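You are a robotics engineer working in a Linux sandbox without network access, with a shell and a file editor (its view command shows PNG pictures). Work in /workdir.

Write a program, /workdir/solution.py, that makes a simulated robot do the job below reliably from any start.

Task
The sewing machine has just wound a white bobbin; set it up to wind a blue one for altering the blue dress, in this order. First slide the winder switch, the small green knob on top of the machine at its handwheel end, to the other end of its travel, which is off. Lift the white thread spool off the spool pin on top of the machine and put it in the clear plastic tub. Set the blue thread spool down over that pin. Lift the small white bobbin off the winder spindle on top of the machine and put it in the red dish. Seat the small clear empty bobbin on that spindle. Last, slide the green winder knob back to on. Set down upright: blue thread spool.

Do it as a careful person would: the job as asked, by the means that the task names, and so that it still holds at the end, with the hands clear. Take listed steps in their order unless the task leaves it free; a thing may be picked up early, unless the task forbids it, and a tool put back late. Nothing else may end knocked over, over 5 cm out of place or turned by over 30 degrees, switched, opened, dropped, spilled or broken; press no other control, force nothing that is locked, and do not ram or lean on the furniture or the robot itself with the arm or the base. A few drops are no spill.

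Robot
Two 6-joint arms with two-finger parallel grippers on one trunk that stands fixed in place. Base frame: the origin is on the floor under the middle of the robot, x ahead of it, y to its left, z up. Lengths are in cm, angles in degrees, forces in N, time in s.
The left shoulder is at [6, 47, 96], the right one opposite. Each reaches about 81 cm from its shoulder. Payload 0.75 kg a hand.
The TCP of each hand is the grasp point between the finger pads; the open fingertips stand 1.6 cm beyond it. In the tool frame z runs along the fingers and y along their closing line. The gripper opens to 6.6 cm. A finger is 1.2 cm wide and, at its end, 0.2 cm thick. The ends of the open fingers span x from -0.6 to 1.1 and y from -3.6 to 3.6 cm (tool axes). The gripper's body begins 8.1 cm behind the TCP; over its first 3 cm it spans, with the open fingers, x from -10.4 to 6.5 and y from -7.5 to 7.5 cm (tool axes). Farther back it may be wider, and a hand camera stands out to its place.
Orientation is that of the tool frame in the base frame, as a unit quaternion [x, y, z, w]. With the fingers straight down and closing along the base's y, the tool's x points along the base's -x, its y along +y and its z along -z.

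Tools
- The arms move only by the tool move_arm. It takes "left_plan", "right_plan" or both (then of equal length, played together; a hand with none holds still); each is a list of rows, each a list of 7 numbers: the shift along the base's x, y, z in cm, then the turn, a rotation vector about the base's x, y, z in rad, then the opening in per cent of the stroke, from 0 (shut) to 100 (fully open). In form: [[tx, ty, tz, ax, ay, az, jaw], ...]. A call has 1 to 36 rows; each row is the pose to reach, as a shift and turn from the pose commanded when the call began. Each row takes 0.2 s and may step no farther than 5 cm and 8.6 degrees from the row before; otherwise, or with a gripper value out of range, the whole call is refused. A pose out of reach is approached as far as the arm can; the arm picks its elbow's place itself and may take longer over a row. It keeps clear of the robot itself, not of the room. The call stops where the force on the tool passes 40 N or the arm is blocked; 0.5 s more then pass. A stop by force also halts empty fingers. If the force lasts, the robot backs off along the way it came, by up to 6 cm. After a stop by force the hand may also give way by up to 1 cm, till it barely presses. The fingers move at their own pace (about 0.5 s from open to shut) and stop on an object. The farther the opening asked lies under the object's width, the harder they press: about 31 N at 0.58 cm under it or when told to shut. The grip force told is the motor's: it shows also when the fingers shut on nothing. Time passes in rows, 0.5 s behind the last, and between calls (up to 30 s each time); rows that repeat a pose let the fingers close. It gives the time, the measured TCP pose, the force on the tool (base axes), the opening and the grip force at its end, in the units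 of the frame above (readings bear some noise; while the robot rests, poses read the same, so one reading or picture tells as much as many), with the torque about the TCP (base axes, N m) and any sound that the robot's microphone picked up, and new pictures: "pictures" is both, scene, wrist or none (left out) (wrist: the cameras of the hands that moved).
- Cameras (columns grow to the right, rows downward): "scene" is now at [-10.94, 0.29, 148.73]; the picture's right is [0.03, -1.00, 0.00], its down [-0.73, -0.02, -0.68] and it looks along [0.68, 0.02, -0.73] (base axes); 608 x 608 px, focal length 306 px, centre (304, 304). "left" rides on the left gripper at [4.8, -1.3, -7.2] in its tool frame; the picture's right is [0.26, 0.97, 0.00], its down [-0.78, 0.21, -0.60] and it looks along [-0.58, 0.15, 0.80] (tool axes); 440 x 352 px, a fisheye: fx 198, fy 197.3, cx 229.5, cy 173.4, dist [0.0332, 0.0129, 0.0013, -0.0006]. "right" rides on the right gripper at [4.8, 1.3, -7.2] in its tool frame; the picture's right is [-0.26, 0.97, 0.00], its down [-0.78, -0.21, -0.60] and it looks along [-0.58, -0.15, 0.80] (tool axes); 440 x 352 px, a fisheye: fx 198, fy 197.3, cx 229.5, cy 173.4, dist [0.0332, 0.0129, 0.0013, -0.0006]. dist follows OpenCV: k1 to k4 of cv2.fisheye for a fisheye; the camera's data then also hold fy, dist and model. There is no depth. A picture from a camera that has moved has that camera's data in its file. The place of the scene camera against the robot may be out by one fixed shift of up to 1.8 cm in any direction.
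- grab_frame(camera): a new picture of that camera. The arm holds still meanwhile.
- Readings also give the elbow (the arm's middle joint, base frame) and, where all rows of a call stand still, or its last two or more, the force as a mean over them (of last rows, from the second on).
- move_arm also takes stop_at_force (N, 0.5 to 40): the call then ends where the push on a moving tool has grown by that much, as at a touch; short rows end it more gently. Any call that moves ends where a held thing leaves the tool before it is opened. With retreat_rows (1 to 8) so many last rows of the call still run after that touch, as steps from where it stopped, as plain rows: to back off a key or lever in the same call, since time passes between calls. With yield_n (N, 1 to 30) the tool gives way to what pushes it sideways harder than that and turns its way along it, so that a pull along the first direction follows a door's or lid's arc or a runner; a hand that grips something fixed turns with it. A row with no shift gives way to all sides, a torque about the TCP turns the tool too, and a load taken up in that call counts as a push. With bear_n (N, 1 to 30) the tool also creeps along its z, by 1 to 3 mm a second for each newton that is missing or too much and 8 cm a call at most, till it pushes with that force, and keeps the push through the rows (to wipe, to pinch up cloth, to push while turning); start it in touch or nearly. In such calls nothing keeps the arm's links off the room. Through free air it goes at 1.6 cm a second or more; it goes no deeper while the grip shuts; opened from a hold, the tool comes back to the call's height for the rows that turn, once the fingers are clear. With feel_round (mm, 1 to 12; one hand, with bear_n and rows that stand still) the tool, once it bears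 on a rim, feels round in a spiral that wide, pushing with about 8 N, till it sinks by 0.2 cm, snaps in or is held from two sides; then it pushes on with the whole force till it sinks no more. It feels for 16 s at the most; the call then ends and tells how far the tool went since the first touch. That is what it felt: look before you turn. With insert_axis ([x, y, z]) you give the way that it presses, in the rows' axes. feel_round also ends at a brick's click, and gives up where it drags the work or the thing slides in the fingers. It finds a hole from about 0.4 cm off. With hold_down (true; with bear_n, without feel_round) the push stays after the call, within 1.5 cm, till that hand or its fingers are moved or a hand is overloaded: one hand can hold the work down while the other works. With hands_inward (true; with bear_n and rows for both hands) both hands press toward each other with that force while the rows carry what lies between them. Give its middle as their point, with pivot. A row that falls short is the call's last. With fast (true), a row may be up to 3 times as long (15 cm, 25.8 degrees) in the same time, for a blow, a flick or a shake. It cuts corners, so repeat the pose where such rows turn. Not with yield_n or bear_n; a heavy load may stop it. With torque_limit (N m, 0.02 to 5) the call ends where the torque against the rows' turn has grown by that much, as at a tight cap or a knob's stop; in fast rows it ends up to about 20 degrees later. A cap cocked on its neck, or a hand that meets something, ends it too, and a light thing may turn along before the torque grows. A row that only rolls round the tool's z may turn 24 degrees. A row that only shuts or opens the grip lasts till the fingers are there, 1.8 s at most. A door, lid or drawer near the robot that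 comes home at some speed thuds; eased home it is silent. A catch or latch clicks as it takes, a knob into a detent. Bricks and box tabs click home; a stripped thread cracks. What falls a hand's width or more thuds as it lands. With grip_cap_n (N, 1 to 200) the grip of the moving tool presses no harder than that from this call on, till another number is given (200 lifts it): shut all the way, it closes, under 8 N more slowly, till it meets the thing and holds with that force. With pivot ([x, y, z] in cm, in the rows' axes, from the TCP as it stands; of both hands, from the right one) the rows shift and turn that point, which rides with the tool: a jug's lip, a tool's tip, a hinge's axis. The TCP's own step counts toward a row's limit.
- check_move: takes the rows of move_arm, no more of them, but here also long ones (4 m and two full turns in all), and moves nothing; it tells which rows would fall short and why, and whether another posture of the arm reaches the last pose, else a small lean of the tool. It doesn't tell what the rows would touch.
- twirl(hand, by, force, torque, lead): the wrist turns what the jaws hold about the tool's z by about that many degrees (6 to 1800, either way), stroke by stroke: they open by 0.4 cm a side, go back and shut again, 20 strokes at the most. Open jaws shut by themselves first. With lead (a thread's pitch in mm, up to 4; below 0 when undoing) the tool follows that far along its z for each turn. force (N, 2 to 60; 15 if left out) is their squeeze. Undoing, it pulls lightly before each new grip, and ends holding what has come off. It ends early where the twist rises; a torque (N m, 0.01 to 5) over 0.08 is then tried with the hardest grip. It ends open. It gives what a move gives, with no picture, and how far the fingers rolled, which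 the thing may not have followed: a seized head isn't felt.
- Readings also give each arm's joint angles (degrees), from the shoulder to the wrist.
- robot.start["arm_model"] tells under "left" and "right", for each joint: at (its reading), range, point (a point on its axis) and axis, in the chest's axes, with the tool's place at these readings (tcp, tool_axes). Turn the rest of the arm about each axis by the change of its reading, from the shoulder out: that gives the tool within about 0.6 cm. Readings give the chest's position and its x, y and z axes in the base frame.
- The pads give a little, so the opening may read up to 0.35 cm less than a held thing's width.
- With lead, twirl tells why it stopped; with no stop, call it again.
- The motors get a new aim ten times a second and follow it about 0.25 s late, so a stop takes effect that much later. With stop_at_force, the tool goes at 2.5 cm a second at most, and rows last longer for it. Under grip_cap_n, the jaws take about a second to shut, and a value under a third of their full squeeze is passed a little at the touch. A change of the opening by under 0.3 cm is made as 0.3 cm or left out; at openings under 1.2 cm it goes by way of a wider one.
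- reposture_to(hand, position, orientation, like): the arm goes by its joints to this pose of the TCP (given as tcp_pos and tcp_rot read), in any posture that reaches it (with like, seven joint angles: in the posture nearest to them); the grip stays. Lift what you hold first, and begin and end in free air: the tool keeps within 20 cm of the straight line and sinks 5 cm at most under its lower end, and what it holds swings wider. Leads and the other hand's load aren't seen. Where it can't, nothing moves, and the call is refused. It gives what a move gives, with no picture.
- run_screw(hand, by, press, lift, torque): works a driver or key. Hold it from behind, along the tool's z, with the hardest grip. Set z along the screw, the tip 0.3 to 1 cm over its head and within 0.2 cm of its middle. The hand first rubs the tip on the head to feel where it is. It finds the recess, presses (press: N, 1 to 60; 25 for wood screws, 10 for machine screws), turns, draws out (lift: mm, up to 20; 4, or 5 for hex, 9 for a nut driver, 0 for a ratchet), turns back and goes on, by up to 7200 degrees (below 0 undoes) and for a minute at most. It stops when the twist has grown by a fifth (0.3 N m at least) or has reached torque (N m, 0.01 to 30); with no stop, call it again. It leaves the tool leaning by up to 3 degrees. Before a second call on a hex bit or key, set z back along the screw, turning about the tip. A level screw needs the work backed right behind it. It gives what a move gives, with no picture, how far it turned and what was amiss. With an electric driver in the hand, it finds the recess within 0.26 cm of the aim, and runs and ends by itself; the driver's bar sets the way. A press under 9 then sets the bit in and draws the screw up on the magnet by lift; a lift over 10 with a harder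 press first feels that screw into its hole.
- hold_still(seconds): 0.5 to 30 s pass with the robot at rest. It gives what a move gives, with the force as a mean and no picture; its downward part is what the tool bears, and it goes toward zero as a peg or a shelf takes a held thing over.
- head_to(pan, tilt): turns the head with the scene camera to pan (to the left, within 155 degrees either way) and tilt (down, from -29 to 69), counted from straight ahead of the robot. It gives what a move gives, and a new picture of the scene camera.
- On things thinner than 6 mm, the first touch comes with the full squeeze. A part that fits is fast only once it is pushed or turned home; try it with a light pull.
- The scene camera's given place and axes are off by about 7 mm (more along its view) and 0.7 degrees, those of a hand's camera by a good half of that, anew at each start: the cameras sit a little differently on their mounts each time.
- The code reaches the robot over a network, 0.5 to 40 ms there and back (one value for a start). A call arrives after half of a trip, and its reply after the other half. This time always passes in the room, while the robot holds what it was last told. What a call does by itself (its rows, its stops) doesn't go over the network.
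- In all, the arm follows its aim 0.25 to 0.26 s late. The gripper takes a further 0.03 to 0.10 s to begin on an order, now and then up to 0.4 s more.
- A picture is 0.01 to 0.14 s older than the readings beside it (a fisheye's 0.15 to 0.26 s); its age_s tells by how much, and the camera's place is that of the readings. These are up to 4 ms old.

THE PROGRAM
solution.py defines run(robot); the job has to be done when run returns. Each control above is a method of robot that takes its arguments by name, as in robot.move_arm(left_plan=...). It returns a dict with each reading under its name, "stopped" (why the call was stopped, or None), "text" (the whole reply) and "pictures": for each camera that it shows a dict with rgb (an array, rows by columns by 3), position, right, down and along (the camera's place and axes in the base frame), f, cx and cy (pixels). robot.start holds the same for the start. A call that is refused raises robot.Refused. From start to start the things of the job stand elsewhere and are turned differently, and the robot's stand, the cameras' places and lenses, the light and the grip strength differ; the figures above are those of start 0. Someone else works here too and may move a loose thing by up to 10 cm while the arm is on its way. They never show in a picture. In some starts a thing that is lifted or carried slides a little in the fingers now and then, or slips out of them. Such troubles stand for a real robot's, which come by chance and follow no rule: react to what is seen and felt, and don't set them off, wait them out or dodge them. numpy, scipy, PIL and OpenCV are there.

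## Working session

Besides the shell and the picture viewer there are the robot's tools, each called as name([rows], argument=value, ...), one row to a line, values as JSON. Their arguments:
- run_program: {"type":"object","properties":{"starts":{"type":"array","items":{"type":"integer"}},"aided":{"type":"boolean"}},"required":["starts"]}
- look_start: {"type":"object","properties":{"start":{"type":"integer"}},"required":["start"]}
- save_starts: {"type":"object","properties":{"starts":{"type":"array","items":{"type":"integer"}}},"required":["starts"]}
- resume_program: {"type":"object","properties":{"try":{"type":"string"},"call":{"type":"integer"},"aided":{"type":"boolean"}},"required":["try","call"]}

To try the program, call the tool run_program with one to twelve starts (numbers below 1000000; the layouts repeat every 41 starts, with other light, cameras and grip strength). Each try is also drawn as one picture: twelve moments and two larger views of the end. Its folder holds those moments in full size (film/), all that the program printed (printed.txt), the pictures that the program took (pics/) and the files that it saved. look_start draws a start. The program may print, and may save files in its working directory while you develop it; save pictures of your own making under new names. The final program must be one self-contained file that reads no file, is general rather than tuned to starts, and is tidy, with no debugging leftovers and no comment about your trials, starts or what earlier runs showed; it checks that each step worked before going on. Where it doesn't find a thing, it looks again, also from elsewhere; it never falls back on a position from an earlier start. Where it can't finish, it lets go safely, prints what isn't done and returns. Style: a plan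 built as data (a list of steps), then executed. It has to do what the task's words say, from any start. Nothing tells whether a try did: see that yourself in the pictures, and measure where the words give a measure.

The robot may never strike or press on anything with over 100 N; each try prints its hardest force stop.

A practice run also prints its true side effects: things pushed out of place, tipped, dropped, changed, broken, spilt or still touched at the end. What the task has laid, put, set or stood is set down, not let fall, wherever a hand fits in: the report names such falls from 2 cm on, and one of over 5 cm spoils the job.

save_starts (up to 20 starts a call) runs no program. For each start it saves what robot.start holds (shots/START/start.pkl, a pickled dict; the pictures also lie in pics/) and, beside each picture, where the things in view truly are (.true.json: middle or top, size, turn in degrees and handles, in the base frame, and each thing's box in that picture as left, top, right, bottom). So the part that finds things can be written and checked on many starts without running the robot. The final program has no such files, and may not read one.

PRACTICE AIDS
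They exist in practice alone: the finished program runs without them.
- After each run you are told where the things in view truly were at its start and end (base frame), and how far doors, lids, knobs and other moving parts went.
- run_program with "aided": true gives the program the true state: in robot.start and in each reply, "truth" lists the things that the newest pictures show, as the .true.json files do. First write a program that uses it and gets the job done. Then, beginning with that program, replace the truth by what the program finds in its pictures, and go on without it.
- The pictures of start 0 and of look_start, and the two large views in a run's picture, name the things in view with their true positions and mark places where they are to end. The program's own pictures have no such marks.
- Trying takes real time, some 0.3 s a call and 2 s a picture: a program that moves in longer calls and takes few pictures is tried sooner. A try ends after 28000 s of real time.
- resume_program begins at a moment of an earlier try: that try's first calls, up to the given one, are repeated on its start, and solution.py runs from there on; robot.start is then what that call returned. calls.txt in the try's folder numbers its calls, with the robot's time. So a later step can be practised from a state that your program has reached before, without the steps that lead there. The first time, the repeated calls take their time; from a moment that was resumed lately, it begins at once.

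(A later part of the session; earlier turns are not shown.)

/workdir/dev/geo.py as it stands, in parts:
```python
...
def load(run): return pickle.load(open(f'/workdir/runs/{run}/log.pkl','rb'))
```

View /tmp/m.png

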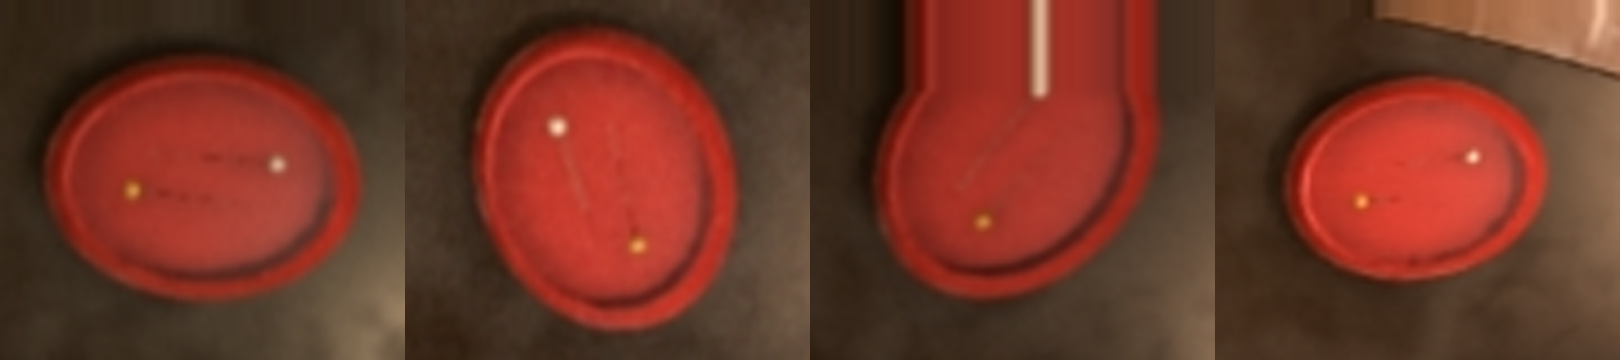

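```bash
cd /workdir; ls -la . dev runs; cat dev/kin.py dev/eng.py
```

```text
.:
total 36
drwxr-xr-x  7 agent agent 4096 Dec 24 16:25 .
drwxr-xr-x 22 root  root  4096 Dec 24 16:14 ..
drwxr-xr-x  2 agent agent 4096 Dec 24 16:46 dev
drwxr-xr-x  2 agent agent 4096 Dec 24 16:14 pics
drwxr-xr-x  7 agent agent 4096 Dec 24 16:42 runs
drwxr-xr-x 32 agent agent 4096 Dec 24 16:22 shots
-rw-r--r--  1 agent agent 4233 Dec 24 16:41 solution.py
drwxr-xr-x  3 agent agent 4096 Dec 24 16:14 start0

dev:
total 76
drwxr-xr-x 2 agent agent 4096 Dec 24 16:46 .
drwxr-xr-x 7 agent agent 4096 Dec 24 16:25 ..
-rw-r--r-- 1 agent agent  320 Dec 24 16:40 F.npy
-rw-r--r-- 1 agent agent 1522 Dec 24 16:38 G1.pkl
-rw-r--r-- 1 agent agent 4574 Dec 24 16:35 ba.py
-rw-r--r-- 1 agent agent 1194 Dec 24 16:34 data.py
-rw-r--r-- 1 agent agent 1072 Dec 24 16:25 e1.py
-rw-r--r-- 1 agent agent 1812 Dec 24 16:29 e2.py
-rw-r--r-- 1 agent agent 1035 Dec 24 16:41 e3.py
-rw-r--r-- 1 agent agent 8810 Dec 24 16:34 eng.py
-rw-r--r-- 1 agent agent 3907 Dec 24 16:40 fba.py
-rw-r--r-- 1 agent agent 1203 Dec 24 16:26 geo.py
-rw-r--r-- 1 agent agent 1407 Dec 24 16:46 kin.py
-rw-r--r-- 1 agent agent 1797 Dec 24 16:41 kit.py
-rw-r--r-- 1 agent agent 1952 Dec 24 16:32 model0.py
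-rw-r--r-- 1 agent agent  850 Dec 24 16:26 mont.py

runs:
total 28
drwxr-xr-x 7 agent agent 4096 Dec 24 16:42 .
drwxr-xr-x 7 agent agent 4096 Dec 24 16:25 ..
drwxr-xr-x 4 agent agent 4096 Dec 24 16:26 003_start0
drwxr-xr-x 4 agent agent 4096 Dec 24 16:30 004_start16
drwxr-xr-x 4 agent agent 4096 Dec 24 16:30 004_start2
drwxr-xr-x 4 agent agent 4096 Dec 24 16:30 004_start4
drwxr-xr-x 4 agent agent 4096 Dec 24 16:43 005_start4
import numpy as np
from scipy.spatial.transform import Rotation as Rot
def rz(a): c,s=np.cos(a),np.sin(a); return np.array([[c,-s,0],[s,c,0],[0,0,1]])
def ry(a): c,s=np.cos(a),np.sin(a); return np.array([[c,0,s],[0,1,0],[-s,0,c]])
UP,OFF,FORE,HAND=30.,5.955,30.,19.974
def fk(q,S):
    """q: yaw, shoulder, elbow, forearm roll, wrist pitch, wrist roll (rad, right-hand convention)"""
    R1=rz(q[0]);R2=R1@ry(q[1]);E=S+R2@[OFF,0,UP];R3=R2@ry(q[2]);W=E+R3@[0,0,FORE]
    R4=R3@rz(q[3]);R5=R4@ry(q[4]);R6=R5@rz(q[5]);p=W+R6[:,2]*HAND
    axes=np.array([R1[:,2],R1[:,1],R1[:,1],R3[:,2],R4[:,1],R6[:,2]]);pts=np.array([S,S,E,W,W,W])
    return p,R6,axes,pts
def ik(p,R,S):
    w=p-R[:,2]*HAND-S; q0=np.arctan2(w[1],w[0]); r=np.hypot(w[0],w[1]); d=np.hypot(r,w[2]); U=np.hypot(UP,OFF); a=np.arctan2(OFF,UP)
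    c=(d*d-U*U-FORE**2)/(2*U*FORE)
    if abs(c)>1: return None
    b=np.arccos(c); q1=np.arctan2(r,w[2])-np.arctan2(FORE*np.sin(b),U+FORE*np.cos(b))-a; q2=b+a
    M=(rz(q0)@ry(q1+q2)).T@R
    return np.array([q0,q1,q2,np.arctan2(M[1,2],M[0,2]),np.arccos(np.clip(M[2,2],-1,1)),np.arctan2(M[2,1],-M[2,0])])
def shoulder(h): return np.array([6,47. if h=='left' else -47.,96])
def qread(r,h): return np.radians(np.array(r[h+'_joint angles'])[[0,1,3,4,5,6]])*([1,1,1,1,1,1] if h=='right' else [-1,1,1,-1,1,-1])
def pread(r,h): return np.array(r[h+'_tcp_pos'],float),Rot.from_quat(r[h+'_tcp_rot']).as_matrix()
import numpy as np, cv2
from scipy.spatial import ConvexHull
from scipy.spatial.transform import Rotation as Rot
from geo import *

class Part:
    def __init__(s,name,colour,pts):
        s.name,s.colour=name,colour
        s.pts=np.asarray(pts,float)
        h=ConvexHull(s.pts)
        eq=h.equations
        f,k=np.nonzero(h.neighbors>np.arange(len(eq))[:,None]); g=h.neighbors[f,k]
        sharp=(eq[f,:3]*eq[g,:3]).sum(1)<1-1e-7
        f,g,k=f[sharp],g[sharp],k[sharp]
        s.ia,s.ib=h.simplices[f,(k+1)%3],h.simplices[f,(k+2)%3]
        s.left,s.right=eq[f],eq[g]
        s.planes=eq[np.unique(np.round(eq,5),axis=0,return_index=True)[1]]
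        s.mid=s.pts.mean(0); s.rad=np.linalg.norm(s.pts-s.mid,axis=1).max()
    def hit(s,eye,rays):
        out=np.full(len(rays),np.inf)
        m=s.mid-eye
        near=np.nonzero(m@m-(rays@m)**2<s.rad**2)[0]
        if len(near):
            d=rays[near]@s.planes[:,:3].T; o=s.planes[:,:3]@eye+s.planes[:,3]
            d=np.where(np.abs(d)<1e-9,1e-9,d); t=-o/d
            t0=np.where(d<0,t,-np.inf).max(1); t1=np.where(d>0,t,np.inf).min(1)
            out[near]=np.where((t0<t1)&(t0>0),t0,np.inf)
        return out
    def outline(s,eye,step):
        e=np.append(eye,1); k=np.nonzero((s.left@e>0)!=(s.right@e>0))[0]
        if not len(k): return np.zeros((0,3)),np.zeros((0,3)),None
        a,b=s.pts[s.ia[k]]-eye,s.pts[s.ib[k]]-eye
        n=np.cross(a,b); la,lb=np.linalg.norm(a,axis=1),np.linalg.norm(b,axis=1)
        ang=np.arctan2(np.linalg.norm(n,axis=1),(a*b).sum(1))
        n/=np.linalg.norm(n,axis=1,keepdims=True)+1e-12
        n*=-np.sign(n@(s.mid-eye))[:,None]
        cum=np.r_[0,np.cumsum(ang)]; cnt=max(int(cum[-1]/step),10)
        at=(np.arange(cnt)+.5)*cum[-1]/cnt; i=np.searchsorted(cum,at)-1
        u=(at-cum[i])/ang[i]; u=u*la[i]/(u*la[i]+(1-u)*lb[i])
        return eye+a[i]+(b[i]-a[i])*u[:,None],n[i],(s.ia[k][i],s.ib[k][i],u)
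def box(x,y,z,r):
    a=np.radians([0,22.5,45,67.5,90]); d=np.array([[np.cos(p)*np.cos(q),np.sin(p)*np.cos(q),np.sin(q)] for p in a for q in a[:-1]]+[[0,0,1]])
    lim=np.array([x,y,z],float); mid=lim.mean(1); half=(lim[:,1]-lim[:,0])/2
    r=np.minimum(r,half-1e-3)
    sg=np.array([[i,j,k] for i in(-1,1) for j in(-1,1) for k in(-1,1)])
    return (mid+sg[:,None]*(half-r+r*d)[None]).reshape(-1,3)
def drum(c,axis,rings,n=28):
    a=np.arange(n)*2*np.pi/n; out=[]
    for h,r in rings:
        p=np.zeros((n,3)); p[:,axis]=h; p[:,(axis+1)%3]=r*np.cos(a); p[:,(axis+2)%3]=r*np.sin(a); out.append(p+c)
    return np.vstack(out)
def contour(parts,eye,step,px):
    """visible colour borders: points, outward normals, owner, neighbour"""
    P=[];N=[];O=[];I=[]
    for i,p in enumerate(parts):
        if p.colour in('hide',): continue
        a,n,idx=p.outline(eye,step*(.5 if p.rad<2.7 else 1))
        if len(a): P.append(a);N.append(n);O.append(np.full(len(a),i));I.append(np.c_[idx])
    P,N,O,I=map(np.concatenate,(P,N,O,I))
    d=P-eye; dist=np.linalg.norm(d,axis=1); d/=dist[:,None]
    def first(off):
        r=d+N*off; r/=np.linalg.norm(r,axis=1,keepdims=True)
        t=np.array([p.hit(eye,r) for p in parts]); w=t.argmin(0); w[np.isinf(t.min(0))]=-1
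        return w
    a,b,c,e=first(-.1*px),first(.1*px),first(2*px),first(-1.5*px)
    col=np.array([p.colour for p in parts]+['none'])
    ok=(a==O)&(b!=O)&(col[b]!=col[O])&(col[b]==col[c])&(col[e]==col[O])&(col[b]!='hide')
    return P[ok],N[ok],O[ok],b[ok],I[ok]

from scipy.ndimage import gaussian_filter1d, map_coordinates
GAMMA=1.0
class View:
    def __init__(s,c):
        s.c=c; s.rgb=c['rgb'].astype(np.float32); s.h,s.w=s.rgb.shape[:2]
        s.px=1/c['f']
        lg=np.log(cv2.GaussianBlur(s.rgb,(0,0),.7)+12)
        s.feat=np.dstack([(lg[...,0]*.6+lg[...,1]*.4)/.6,(lg[...,1]-lg[...,0])/.22]).astype(np.float32)
        s.lin=(255*(s.rgb/255)**GAMMA).astype(np.float32)
        v,u=np.mgrid[:s.h,:s.w]
        s.ok=(u>1)&(v>1)&(u<s.w-2)&(v<s.h-2)
        if c.get('model')=='fisheye': s.ok&=np.hypot(u-c['cx'],v-c['cy'])<222
    def hide(s,parts,R,t,margin):
        m=np.zeros((s.h,s.w),np.uint8)
        for p in parts:
            P,_,_=p.outline(t,4*s.px)
            if len(P):
                u=projc(s.c,(P-t)@R); c=u.mean(0); u=u[np.argsort(np.arctan2(*(u-c).T))]
                cv2.fillPoly(m,[np.round(u).astype(np.int32)],1)
        s.ok&=cv2.dilate(m,cv2.getStructuringElement(cv2.MORPH_ELLIPSE,(2*margin+1,)*2))==0
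    def valid(s,u):
        i=np.clip(np.round(u).astype(int),0,[s.w-1,s.h-1]); return s.ok[i[...,1],i[...,0]]
def sample(img,u): return cv2.remap(img,u[...,0].astype(np.float32),u[...,1].astype(np.float32),cv2.INTER_LINEAR,borderMode=cv2.BORDER_REPLICATE)
def weights(a,b):
    """feature mix that is larger inside (a) than outside (b)"""
    if a=='green': return (0,1)
    if b=='green': return (0,-1)
    if a=='red': return (0,-.7)
    if b=='red': return (0,.7)
    if a=='black': return (-1,0)
    if a=='metal': return (-1.3,0) if b!='none' else (0,0)
    if a=='white' and b=='cream': return (0,0)
    return (1,0)
def border(view,parts,R,t,step=3):
    P,N,O,B,I=contour(parts,t,step*view.px,view.px)
    col=[p.colour for p in parts]+['none']
    W=np.array([weights(col[a],col[b]) for a,b in zip(O,B)],float).reshape(-1,2)
    k=np.abs(W).sum(1)>0
    return P[k],N[k],W[k],O[k],I[k]
def place(view,P,N,R,t):
    u=projc(view.c,(P-t)@R); d=np.linalg.norm(P-t,axis=1)[:,None]
    T=np.cross(N,(P-t)/d)
    tg=projc(view.c,(P+T*d*1e-3-t)@R)-u; tg/=np.linalg.norm(tg,axis=1,keepdims=True)
    n=np.c_[-tg[:,1],tg[:,0]]; o=projc(view.c,(P+N*d*1e-3-t)@R)-u
    return u,n*np.sign((n*o).sum(1))[:,None]
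def edges(view,u,n,W,reach):
    s=np.arange(-reach-3,reach+3.1,.5); tg=np.c_[-n[:,1],n[:,0]]
    pts=u[:,None]+n[:,None]*s[None,:,None]
    prof=lambda img:sum(sample(img,pts+tg[:,None]*k) for k in(-1,0,1))/3
    f=(prof(view.feat)*W[:,None]).sum(2); c=prof(view.lin); ok=view.valid(pts)
    j=np.arange(6,len(s)-6)
    step=f[:,j-3]-f[:,j+3]
    dc=c[:,j-4]-c[:,j+4]; dc/=np.linalg.norm(dc,axis=2,keepdims=True)+1e-6
    g=-gaussian_filter1d(c,1.2,axis=1,order=1)
    g0,g1,g2=[(g[:,j+k]*dc).sum(2) for k in(-1,0,1)]
    peak=(g1>=g0)&(g1>g2)&(g1>0)&ok[:,j-4]&ok[:,j+4]
    q=np.where(peak,np.clip(step,0,1.)*(step>.22),0)
    best=(q*np.exp(-.5*(s[j]/(.7*reach))**2)).argmax(1); r=np.arange(len(u))
    off=s[j][best]+.5*np.clip(.5*(g0-g2)[r,best]/np.minimum((g0-2*g1+g2)[r,best],-1e-6),-.6,.6)
    return off,q[r,best]
def moved(R,t,x): return Rot.from_rotvec(x[:3]).as_matrix()@R,t+x[3:]
def jac(view,P,n,R,t):
    u=projc(view.c,(P-t)@R); J=[]
    for k in range(6):
        x=np.zeros(6);x[k]=1e-4; R2,t2=moved(R,t,x); J.append(((projc(view.c,(P-t2)@R2)-u)*n).sum(1)/1e-4)
    return np.array(J).T
def coarse(view,parts,R,t,span,res=1.):
    P,N,W,O,_=border(view,parts,R,t,5)
    u,n=place(view,P,N,R,t); k=(np.abs(u-[view.w/2,view.h/2])<[view.w/2+20,view.h/2+20]).all(1); P,n,W,O=P[k],n[k],W[k],O[k]
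    feat=cv2.GaussianBlur(view.feat,(0,0),1.2*res); best=[]
    g=np.arange(-span,span+.01,res); Q=(P-t)@R
    for roll in np.arange(-span,span+.01,2*res):
        rv=np.radians([[a,b,roll] for a in g for b in g]); Rs=Rot.from_rotvec(rv).as_matrix()
        u=projc(view.c,np.einsum('pi,kij->kpj',Q,Rs).reshape(-1,3)).reshape(len(rv),-1,2)
        a,b=u-n*2.5*res,u+n*2.5*res
        sc=np.clip(((sample(feat,a)-sample(feat,b))*W).sum(2),-.5,1)
        ok=view.valid(a)&view.valid(b)
        sc=np.where(ok,sc,.15).sum(1)/len(P); i=sc.argmax(); best.append((sc[i],Rs[i]))
    sc,D=max(best,key=lambda b:b[0]); return R@D,sc
def refine(view,parts,R,t,R0,t0,sig,reaches=(8,5,3,2,2)):
    Pi=np.diag(1/np.array(sig)**2)
    for reach in reaches:
        P,N,W,O,I=border(view,parts,R,t); u,n=place(view,P,N,R,t); k=view.valid(u)
        P,N,W,O,I,u,n=[a[k] for a in(P,N,W,O,I,u,n)]
        off,q=edges(view,u,n,W,reach); J=jac(view,P,n,R,t)
        x0=np.r_[Rot.from_matrix(R0@R.T).as_rotvec(),t0-t]; x=np.zeros(6)
        for it in range(8):
            sc=max(.5,reach*.6**(it+1)); r=off-J@x; w=q/(1+(r/sc)**2)**2/1.
            H=J.T@(J*w[:,None])+Pi; x=np.linalg.solve(H,J.T@(w*off)+Pi@x0)
        R,t=moved(R,t,x)
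    r=off-J@x
    return R,t,dict(P=P,n=n,u=u,off=off,q=q,r=r,O=O,I=I,H=H,W=W,inl=((np.abs(r)<1)&(q>0)).mean(),N=len(r))
def finger_parts(width,F=None):
    out=[]
    for s in(-1,1):
        f=lambda pts:np.array(pts,float)*[1,s,1]+[0,s*width/2,0]
        out.append(Part('tip','black',f([[.57,.05,1.7],[-.32,.05,1.7],[.57,.2,1.7],[-.32,.2,1.7],[1.7,.58,-3.7],[1.72,2.37,-3.6],[-2.4,.75,-5.4],[-2.4,2.5,-5.4],[1.7,.75,-5.4],[1.7,2.5,-5.4]])))
        out.append(Part('knuckle','black',f(drum([1.4,0,-4.9],1,[(.7,1.1),(2.7,1.1)],16))))
        out.append(Part('root','black',f([[x,y,z] for x in(-2,1.7) for y in(.78,2.7) for z in(-5.4,-9)])))
    return out
```

```bash
cd /workdir; cat dev/kit.py dev/geo.py dev/model0.py dev/data.py dev/mont.py dev/fba.py
```

```text
import numpy as np, pickle, cv2
from scipy.spatial.transform import Rotation as Rot
def unit(v):
    v=np.asarray(v,float); return v/np.linalg.norm(v)
def tool_rot(az,tilt,roll=0):
    """fingers tilted from straight down by tilt toward azimuth az"""
    return (Rot.from_euler('z',az,degrees=True)*Rot.from_euler('y',180-tilt,degrees=True)*Rot.from_euler('z',roll,degrees=True)).as_matrix()
VERB=False
class X:
    def __init__(s,robot):
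        s.r=robot; s.last=robot.start; s.log=[('start',None,robot.start)]
        s.cmd={h:s.pose(h) for h in('left','right')}; s.jaw={'left':100,'right':100}
    def pose(s,h):
        return np.array(s.last[h+'_tcp_pos'],float),Rot.from_quat(s.last[h+'_tcp_rot']).as_matrix()
    def rec(s,tag,r):
        if 'left_tcp_pos' in r: s.last=r
        s.log.append((tag,{h:(s.cmd[h][0].copy(),s.cmd[h][1].copy()) for h in s.cmd},dict(r))); return r
    def go(s,h,p,R=None,jaw=None,pic='none',tag='',step=3.,ang=6.,hold=1,**kw):
        p0,R0=s.cmd[h]; p=np.asarray(p,float); R=R0 if R is None else R
        if jaw is not None: s.jaw[h]=jaw
        rv=Rot.from_matrix(R@R0.T).as_rotvec(); d=p-p0
        n=int(max(1,np.ceil(np.linalg.norm(d)/step),np.ceil(np.degrees(np.linalg.norm(rv))/ang)))
        if n+hold>36: n=36-hold
        rows=[[*(d*k/n),*(rv*k/n),s.jaw[h]] for k in range(1,n+1)]; rows+=[rows[-1]]*hold
        rows=[[float(v) for v in r] for r in rows]
        r=s.r.move_arm(**{h+'_plan':rows},pictures=pic,**kw)
        s.cmd[h]=(p,R); s.rec(tag,r)
        pm,Rm=s.pose(h)
        if VERB: print(tag,'t',r['t'],'err',np.round(pm-p,2),np.round(np.degrees(Rot.from_matrix(Rm@R.T).as_rotvec()),1),'F',r[h+'_contact_force'],'w',r[h+'_width'],r['stopped'])
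        return r
    def save(s,name='log.pkl'):
        pickle.dump(s.log,open(name,'wb'))
import numpy as np, pickle, cv2
from scipy.spatial.transform import Rotation as Rot
def camR(c): return np.array([c['right'],c['down'],c['along']],float).T
def projc(c,Q):
    Q=np.atleast_2d(Q)
    if c.get('model')=='fisheye':
        r=np.hypot(Q[:,0],Q[:,1])+1e-12; th=np.arctan2(r,Q[:,2]); k=c['dist']; t2=th*th
        d=th*(1+t2*(k[0]+t2*(k[1]+t2*(k[2]+t2*k[3]))))/r
        return np.c_[c['cx']+c['f']*d*Q[:,0],c['cy']+c['fy']*d*Q[:,1]]
    return np.c_[c['cx']+c['f']*Q[:,0]/Q[:,2],c['cy']+c['f']*Q[:,1]/Q[:,2]]
def proj(c,P): return projc(c,(np.atleast_2d(P)-c['position'])@camR(c))
def rayc(c,uv):
    uv=np.atleast_2d(uv).astype(float)
    if c.get('model')=='fisheye':
        x=(uv[:,0]-c['cx'])/c['f'];y=(uv[:,1]-c['cy'])/c['fy'];d=np.hypot(x,y)+1e-12;th=d.copy();k=c['dist']
        for _ in range(12):
            t2=th*th; th=d/(1+t2*(k[0]+t2*(k[1]+t2*(k[2]+t2*k[3]))))
        return np.c_[x/d*np.sin(th),y/d*np.sin(th),np.cos(th)]
    q=np.c_[(uv[:,0]-c['cx'])/c['f'],(uv[:,1]-c['cy'])/c['f'],np.ones(len(uv))]
    return q/np.linalg.norm(q,axis=1,keepdims=True)
def ray(c,uv): return rayc(c,uv)@camR(c).T
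def load(run): return pickle.load(open(f'/workdir/runs/{run}/log.pkl','rb'))
from eng import *
G=dict(
 base=('cream','box',[-7.95,8.55,-6,36,0,7,.6]),
 pillar=('cream','box',[-6.3,6.0,-6.2,5.5,5,26,1.5]),
 arm=('cream','box',[-4.6,5.6,-5.8,27.5,20,28.2,1.5]),
 head=('green','box',[-4.4,5.4,20,28,15,22,1.0]),
 cap=('green','box',[-4.6,5.6,26.5,28.8,15,28.1,1.0]),
 panel=('green','box',[-6.35,-6.2,-4.3,4.5,9,25,.05]),
 dial1=('cream','drum0',[.2,22.1,-7,-6.3,1.9,1.9]),
 dial2=('cream','drum0',[.2,14.5,-7,-6.3,1.9,1.9]),
 wheel=('green','wheel',[.5,22.8,-8.2,-6.9,3.5,.4]),
 power=('red','box',[-3.6,-2.4,-7,-6.1,9.8,11,.1]),
 lever=('green','box',[-7,-4.6,7.2,9.6,20.5,21.3,.2]),
 knob=('green','box',[-.7,.7,-3.25,-2.15,28.2,29.6,.2]),
 felt=('red','drum2',[2,8.5,28.15,28.3,1.8,1.8]),
 spool=('white','drum2',[2,8.5,28.3,32.5,1.43,1.43]),
 pin=('metal','drum2',[2,8.5,28.3,33.5,.25,.25]),
 bobbin=('hide','drum2',[0,0,28.2,29.6,1.03,1.03]),
 spindle=('metal','drum2',[0,0,28.3,30,.25,.25]),
)
def verts(kind,v):
    if kind=='box': return box(v[0:2],v[2:4],v[4:6],v[6])
    if kind=='drum0': return drum([0,v[0],v[1]],0,[(v[2],v[4]),(v[3],v[5])])
    if kind=='drum2': return drum([v[0],v[1],0],2,[(v[2],v[4]),(v[3],v[5])])
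    if kind=='wheel': return drum([v[0],0,v[1]],1,[(v[2],v[4]-v[5]),(v[2]+.3*v[5],v[4]-.3*v[5]),(v[2]+v[5],v[4]),(v[3]-v[5],v[4]),(v[3]-.3*v[5],v[4]-.3*v[5]),(v[3],v[4]-v[5])])
def build(G): return [Part(k,c,verts(kind,v)) for k,(c,kind,v) in G.items()]
def mframe(T):
    w=[t for t in T if t['name']=='bobbin winder'][0]
    return np.array([w['top'][0],w['top'][1],76.]),Rot.from_euler('z',w['yaw']+90,degrees=True).as_matrix()
def incam(c,o,Rm): return Rm.T@camR(c),Rm.T@(c['position']-o)
def draw(c,R,t,parts,sc=3,extra=None):
    im=cv2.resize(np.ascontiguousarray(c['rgb'][:,:,::-1]),None,fx=sc,fy=sc,interpolation=cv2.INTER_CUBIC)
    P,N,O,B,_=contour(parts,t,2/c['f'],1/c['f'])
    for u in projc(c,(P-t)@R): cv2.circle(im,tuple(int(v) for v in (u+.5)*sc),1,(255,0,255),-1)
    return im
from model0 import *
def views(run,cams=('right','left','scene')):
    L=load(run); T=L[0][2].get('truth')
    if T is None:
        import json; T=json.load(open(f'/workdir/shots/{int(run.split("start")[1].split("_")[0])%41}/pics/000_scene.true.json'))['things']
    o,Rm=mframe(T); last=None
    for tag,cmd,r in L:
        if 'right_tcp_pos' in r: last=r
        for h,c in r['pictures'].items():
            if h in cams: yield dict(tag=tag,h=h,c=c,r=last,o=o,Rm=Rm,cmd=cmd,run=run)
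def mount(d):
    r,h,c=d['r'],d['h'],d['c'];R=Rot.from_quat(r[h+'_tcp_rot']).as_matrix()
    return R.T@camR(c),R.T@(c['position']-r[h+'_tcp_pos'])
def mkview(d):
    v=View(d['c'])
    if d['h']!='scene': v.hide(finger_parts(d['r'][d['h']+'_width']),*mount(d),7)
    return v
def show(v,res,sc=2):
    im=v.c['rgb'][:,:,::-1].copy(); im[~v.ok]=im[~v.ok]//2+np.array([40,0,0],np.uint8)
    im=cv2.resize(im,None,fx=sc,fy=sc,interpolation=cv2.INTER_CUBIC)
    for u,n,off,r,q in zip(res['u'],res['n'],res['off'],res['r'],res['q']):
        p=u+n*(off-r); col=(0,255,0) if q>0 and abs(r)<1 else (0,0,255) if q>0 else (255,0,255)
        cv2.circle(im,tuple(int(a) for a in (p+.5)*sc),1,col,-1)
    return im
import sys,cv2,numpy as np
def mont(files,out,cols=3,scale=1.0,crop=None):
    ims=[cv2.imread(f) if isinstance(f,str) else f for f in files]
    res=[]
    for f,a in zip(files,ims):
        if crop: a=a[crop[1]:crop[3],crop[0]:crop[2]]
        if scale!=1: a=cv2.resize(a,None,fx=scale,fy=scale,interpolation=cv2.INTER_CUBIC if scale>1 else cv2.INTER_AREA)
        a=a.copy()
        if isinstance(f,str): cv2.putText(a,f.split('/')[-1][:-4],(3,14),0,.5,(0,255,255),1)
        res.append(a)
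    H=max(a.shape[0] for a in res);W=max(a.shape[1] for a in res)
    rows=(len(res)+cols-1)//cols
    o=np.zeros((rows*H,cols*W,3),np.uint8)
    for i,a in enumerate(res): o[i//cols*H:i//cols*H+a.shape[0],i%cols*W:i%cols*W+a.shape[1]]=a
    cv2.imwrite(out,o)
if __name__=='__main__':
    mont(sys.argv[4:],sys.argv[1],int(sys.argv[2]),float(sys.argv[3]))
import sys; sys.path.insert(0,'/workdir/dev')
from data import *
np.set_printoptions(suppress=True,linewidth=200,precision=2)
F=np.array([.57,-.32,.05,.2,1.65, 1.7,.58,-3.7,2.37,-3.6, -2.4,.75,-5.2,2.5, 1.4,-4.9,1.1,.7,2.7, -2,1.7,.78,2.7, 1.65])
def fverts(F,width):
    out=[]
    for s in(-1,1):
        f=lambda pts:np.array(pts,float)*[1,s,1]+[0,s*width/2,0]
        out.append(f([[F[0],F[2],F[4]],[F[1],F[2],F[23]],[F[0],F[3],F[4]-.001],[F[1],F[3],F[23]-.001],[F[5],F[6],F[7]],[F[5],F[8],F[9]],[F[10],F[11],F[12]],[F[10],F[13],F[12]],[1.5,.75,-5.5],[1.5,2.5,-5.5]]))
        out.append(f(drum([F[14],0,F[15]],1,[(F[17],F[16]),(F[18],F[16])],24)))
        out.append(f([[x,y,z] for x in(F[19],F[20]) for y in(F[21],F[22]) for z in(-5.4,-6.9)]))
    return out
def fparts(F,w): return [Part('f','black',v) for v in fverts(F,w)]
if __name__=='__main__':
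    D=[]
    for run in ['003_start0','004_start4','004_start2','004_start16']:
        for d in views(run,('right','left')):
            if d['tag'] in('e','f','f3','g','jaw70','jaw45','jaw30','j4','lc','lh','lb','le'): D.append(d)
    for s in range(30):
        r=pickle.load(open(f'/workdir/shots/{s}/start.pkl','rb'))
        for h in('right','left'): D.append(dict(c=r['pictures'][h],r=r,h=h,run=f's{s}',tag='start'))
    for d in D:
        d['v']=v=View(d['c']); d['w']=d['r'][d['h']+'_width']; d['R0'],d['p0']=mount(d); v.ok[318:]=False
        d['R'],d['p'],d['res']=refine(v,fparts(F,d['w']),d['R0'],d['p0'],d['R0'],d['p0'],[.01]*3+[.35]*3,(25,18,12,8,5,3))
    F0=F.copy()
    for reach in (5,4,3,2,2):
        bl=[]
        for d in D:
            v=d['v'];pp=fparts(F,d['w']);R,p=d['R'],d['p']
            P,N,W,O,I=border(v,pp,R,p); u,n=place(v,P,N,R,p); k=v.valid(u)
            P,N,W,O,I,u,n=[a[k] for a in(P,N,W,O,I,u,n)]
            off,q=edges(v,u,n,W,reach); J=jac(v,P,n,R,p); A=np.zeros((len(P),len(F)))
            V0=fverts(F,d['w']); ia,ib,uu=I[:,0].astype(int),I[:,1].astype(int),I[:,2:]
            for j in range(len(F)):
                V1=fverts(F+1e-3*np.eye(len(F))[j],d['w'])
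                for o in range(6):
                    m=O==o; dV=(V1[o]-V0[o])/1e-3
                    A[m,j]=-(J[m,3:]*((1-uu[m])*dV[ia[m]]+uu[m]*dV[ib[m]])).sum(1)
            wt=1 if d['tag']=='start' else .05
            bl.append([J,A,off,q,np.r_[Rot.from_matrix(d['R0']@R.T).as_rotvec(),d['p0']-p],np.diag(wt/np.array([.006]*3+[.25]*3)**2),np.zeros(6)])
        dth=np.zeros(len(F))
        for it in range(6):
            sc=max(.5,reach*.7**(it+1)); S=np.eye(len(F))*50; b=(F0-F)*50; keep=[]
            for J,A,off,q,x0,Pi,x in bl:
                r=off-J@x-A@dth; w=q/(1+(r/sc)**2)**2
                H=J.T@(J*w[:,None])+Pi; C=J.T@(A*w[:,None]); g=J.T@(w*off)+Pi@x0; Hi=np.linalg.inv(H)
                S+=A.T@(A*w[:,None])-C.T@Hi@C; b+=A.T@(w*off)-C.T@Hi@g; keep.append((Hi,C,g))
            dth=np.linalg.solve(S,b)
            for x,(Hi,C,g) in zip(bl,keep): x[6]=Hi@(g-C@dth)
        for d,x in zip(D,bl): d['R'],d['p']=moved(d['R'],d['p'],x[6]); r=x[2]-x[0]@x[6]-x[1]@dth; d['inl']=np.mean((abs(r)<1)&(x[3]>0))
        F+=dth; print(np.mean([d['inl'] for d in D]),F)
    for d in D:
        if d['run'] in('004_start4','004_start2','s2','s4') and d['h']=='right': print(d['run'],d['tag'],round(d['inl'],2),np.degrees(Rot.from_matrix(d['R']@d['R0'].T).as_rotvec()),d['p']-d['p0'])
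    S=[d for d in D if d['tag']=='start']
    E=np.array([np.r_[np.degrees(Rot.from_matrix(d['R']@d['R0'].T).as_rotvec()),d['p']-d['p0']] for d in S]); print(E.mean(0),E.std(0),abs(E).max(0),np.array([d['p0'] for d in S[::2]]).std(0),np.array([d['inl'] for d in S]))
    np.save('/workdir/dev/F.npy',F)
    from mont import mont
    out=[]
    for d in [D[0],D[4],D[6],D[-1]]:
        _,_,res=refine(d['v'],fparts(F,d['w']),d['R'],d['p'],d['R0'],d['p0'],[.01]*3+[.35]*3,(2,)); out.append(show(d['v'],res)[180:])
    mont(out,'/tmp/m.png',2,.8)
```

View /workdir/start0/pics/000_scene.png

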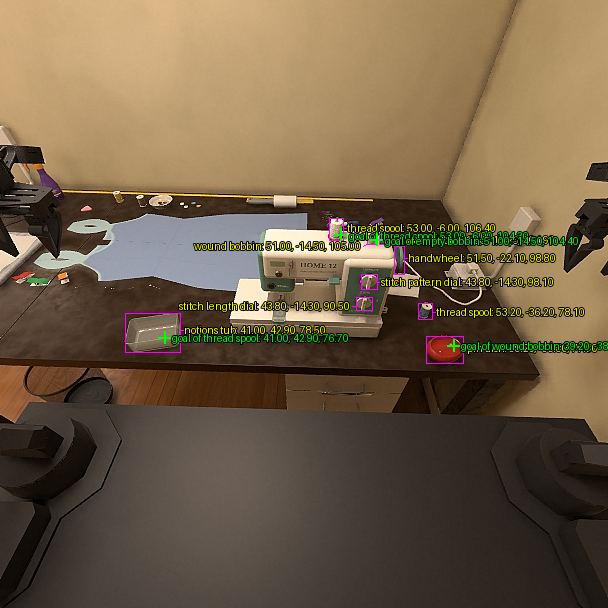

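```bash
cd /workdir; cat dev/e2.py; ls shots/0 shots/0/pics; python -c "
import json,numpy as np,pickle
T=json.load(open('shots/0/pics/000_scene.true.json'))
for t in T['things']: print(t)
print([k for k in T])
print(np.load('dev/F.npy').round(2))
r=pickle.load(open('shots/0/start.pkl','rb'))
print(r.keys()); print(r['arm_model']['right']); print(r['arm_model']['left'])
"
```

```text
def run(robot):
    x=X(robot)
    T=robot.start['truth']
    w=[t for t in T if t['name']=='bobbin winder'][0]['top']
    o=np.array([w[0]-51,w[1]+14.5,0])
    h='right'
    def g(p,az,t,tag,pic='wrist',**k): return x.go(h,np.array(p)+o,tool_rot(az,t),pic=pic,tag=tag,**k)
    try:
        for j in (70,45,30,15,0,100):
            x.go(h,x.cmd[h][0],jaw=j,pic='wrist',tag=f'jaw{j}',hold=4)
        g([40,-28,116],30,15,'a')
        g([46,-19,114],35,25,'b',pic='both')
        g([50.5,-15,108.5],35,25,'c')
        g([50,-18,110],80,25,'c2')
        g([46,-22,112],60,20,'c3')
        g([47,-12,114],40,50,'e')
        g([50,-9,111],40,50,'f')
        g([52.5,-6.5,113.5],40,48,'f2')
        g([45,-2,114],45,45,'f3')
        g([40,-12,114],20,25,'f4')
        g([44,-26,112],60,40,'g')
        g([50,-32,112],90,20,'g2')
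        g([44,-36,104],60,10,'h')
        g([46,-36,95],60,30,'i')
        g([50,-33,88],90,35,'j')
        g([44,-34,88],45,35,'j2')
        g([38,-30,95],30,35,'j3')
        g([35,-15,108],20,45,'j4')
        x.go(h,[30,-40,116],tool_rot(10,5),tag='home')
        h='left'
        g([40,25,116],-30,15,'la')
        g([44,14,115],-45,30,'lb')
        g([46,5,113],-45,45,'lc',pic='both')
        g([49,0,110],-45,45,'ld')
        g([42,30,110],-70,30,'le')
        g([40,35,98],-60,35,'lf')
        x.go(h,[30,30,120],tool_rot(-20,10),tag='lg',pic='wrist')
        x.go(h,[28,14,122],tool_rot(-80,45),tag='lh')
        h='right'
        x.go(h,[28,-8,120],tool_rot(0,0),tag='see1')
        x.rec('see1',robot.grab_frame(camera='left'))
        x.rec('see1s',robot.grab_frame(camera='scene'))
        x.go(h,[28,-8,118],tool_rot(90,0),tag='see2')
        x.rec('see2',robot.grab_frame(camera='left'))
        x.rec('see2s',robot.grab_frame(camera='scene'))
    finally:
        x.save()
shots/0:
pics
start.pkl

shots/0/pics:
000_left.json
000_left.png
000_left.true.json
000_right.json
000_right.png
000_right.true.json
000_scene.json
000_scene.png
000_scene.true.json
{'name': 'winder switch', 'centre': [51.0, -17.2, 104.9], 'handles': [[51.0, -17.2, 105.2]], 'moves': 'slides', 'axis': [1.0, 0.0, 0.0], 'now': 1.4, 'shut_open': [0.0, 1.4], 'box': [379, 236, 386, 244]}
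{'name': 'thread spool', 'centre': [53.0, -6.0, 106.4], 'size': [2.9, 2.8, 4.2], 'yaw': -90.0, 'tilt': 0, 'foot_top_z': [104.3, 108.5], 'box': [329, 218, 343, 240]}
{'name': 'notions tub', 'centre': [41.0, 42.9, 78.5], 'size': [13.0, 9.0, 5.0], 'yaw': 103.0, 'tilt': 0, 'foot_top_z': [76.0, 81.0], 'box': [125, 313, 180, 352]}
{'name': 'thread spool', 'centre': [53.2, -36.2, 78.1], 'size': [2.9, 2.8, 4.2], 'yaw': -65.0, 'tilt': 0, 'foot_top_z': [76.0, 80.2], 'box': [418, 303, 432, 319]}
{'name': 'spool pin', 'top': [53.0, -6.0, 104.3], 'size': [3.2, 3.2], 'yaw': -90.0}
{'name': 'wound bobbin', 'centre': [51.0, -14.5, 105.0], 'size': [2.0, 2.0, 1.2], 'yaw': -90.0, 'tilt': 0, 'foot_top_z': [104.4, 105.6], 'box': [367, 235, 376, 244]}
{'name': 'pin dish', 'centre': [39.2, -38.3, 77.5], 'size': [10.0, 8.0, 3.0], 'yaw': -71.0, 'tilt': 0, 'foot_top_z': [76.0, 79.0], 'box': [426, 336, 463, 363]}
{'name': 'bobbin winder', 'top': [51.0, -14.5, 104.4], 'size': [2.2, 2.2], 'yaw': -90.0}
{'name': 'handwheel', 'centre': [51.5, -22.1, 98.8], 'handles': [[51.5, -22.5, 98.8]], 'moves': 'turns', 'axis': [0.0, -1.0, 0.0], 'pivot': [51.5, -20.7, 98.8], 'now': -0.0, 'shut_open': [0.0, 360.0], 'box': [394, 246, 404, 274]}
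{'name': 'stitch pattern dial', 'centre': [43.8, -14.3, 98.1], 'handles': [[43.8, -14.3, 98.1]], 'moves': 'turns', 'axis': [1.0, 0.0, 0.0], 'pivot': [44.7, -14.3, 98.1], 'now': 0.0, 'shut_open': [0.0, 90.0], 'box': [361, 274, 377, 289]}
{'name': 'stitch length dial', 'centre': [43.8, -14.3, 90.5], 'handles': [[43.8, -14.3, 90.5]], 'moves': 'turns', 'axis': [1.0, 0.0, 0.0], 'pivot': [44.7, -14.3, 90.5], 'now': 0.0, 'shut_open': [0.0, 180.0], 'box': [356, 297, 372, 310]}
['time_s', 'things']
[ 0.71 -0.26  0.02  0.25  1.68  1.72  0.58 -3.7   2.45 -3.4  -2.73  0.69
 -5.21  2.5   1.63 -4.9   0.98  0.75  2.67 -1.99  1.77  0.78  2.73  1.67]
dict_keys(['stopped', 'text', 't', 'left_tcp_pos', 'left_tcp_rot', 'left_contact_force', 'left_ft_torque', 'left_width', 'left_grasp_force', 'left_joint angles', 'left_elbow', 'right_tcp_pos', 'right_tcp_rot', 'right_contact_force', 'right_ft_torque', 'right_width', 'right_grasp_force', 'right_joint angles', 'right_elbow', 'chest position', 'chest axes', 'head pan, tilt', 'pictures', 'arm_model'])
{'at': [0.04, -19.2, 0.0, 90.76, -0.1, 108.88, -0.09], 'range': [[-175.0, 175.0], [-104.0, 70.0], [0.0, 0.0], [2.0, 178.0], [-175.0, 175.0], [-105.0, 126.0], [-175.0, 175.0]], 'point': [[6.0, -47.0, -4.8], [6.0, -47.0, 0.0], [6.0, -47.0, 0.0], [1.76, -47.0, 30.29], [20.73, -46.99, 36.62], [30.22, -46.98, 39.78], [30.14, -47.0, 29.3]], 'axis': [[0.0, 0.0, 1.0], [-0.0007, 1.0, 0.0], [0.0, 0.0, 0.0], [-0.0007, 1.0, 0.0], [0.9487, 0.0007, 0.3163], [-0.0002, 1.0, -0.0016], [-0.0078, -0.0016, -1.0]], 'slides': [False, False, False, False, False, False, False], 'tcp': [30.07, -47.02, 19.8], 'tool_axes': [[-1.0, -0.0009, 0.007], [-0.0009, 1.0, -0.0016], [-0.007, -0.0016, -1.0]]}
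{'at': [0.09, -19.22, 0.0, 90.82, -0.09, 108.84, 0.1], 'range': [[-175.0, 175.0], [-104.0, 70.0], [0.0, 0.0], [2.0, 178.0], [-175.0, 175.0], [-105.0, 126.0], [-175.0, 175.0]], 'point': [[6.0, 47.0, -4.81], [6.0, 47.0, 0.0], [6.0, 47.0, 0.0], [1.75, 47.01, 30.29], [20.72, 46.98, 36.6], [30.21, 46.96, 39.76], [30.13, 46.98, 29.28]], 'axis': [[0.0, 0.0, -1.0], [0.0016, 1.0, 0.0], [0.0, 0.0, 0.0], [0.0016, 1.0, 0.0], [-0.9489, 0.0015, -0.3157], [0.0011, 1.0, 0.0015], [0.0076, -0.0015, 1.0]], 'slides': [False, False, False, False, False, False, False], 'tcp': [30.07, 46.99, 19.78], 'tool_axes': [[-1.0, -0.0014, 0.0068], [-0.0014, 1.0, 0.0015], [-0.0069, 0.0015, -1.0]]}
```

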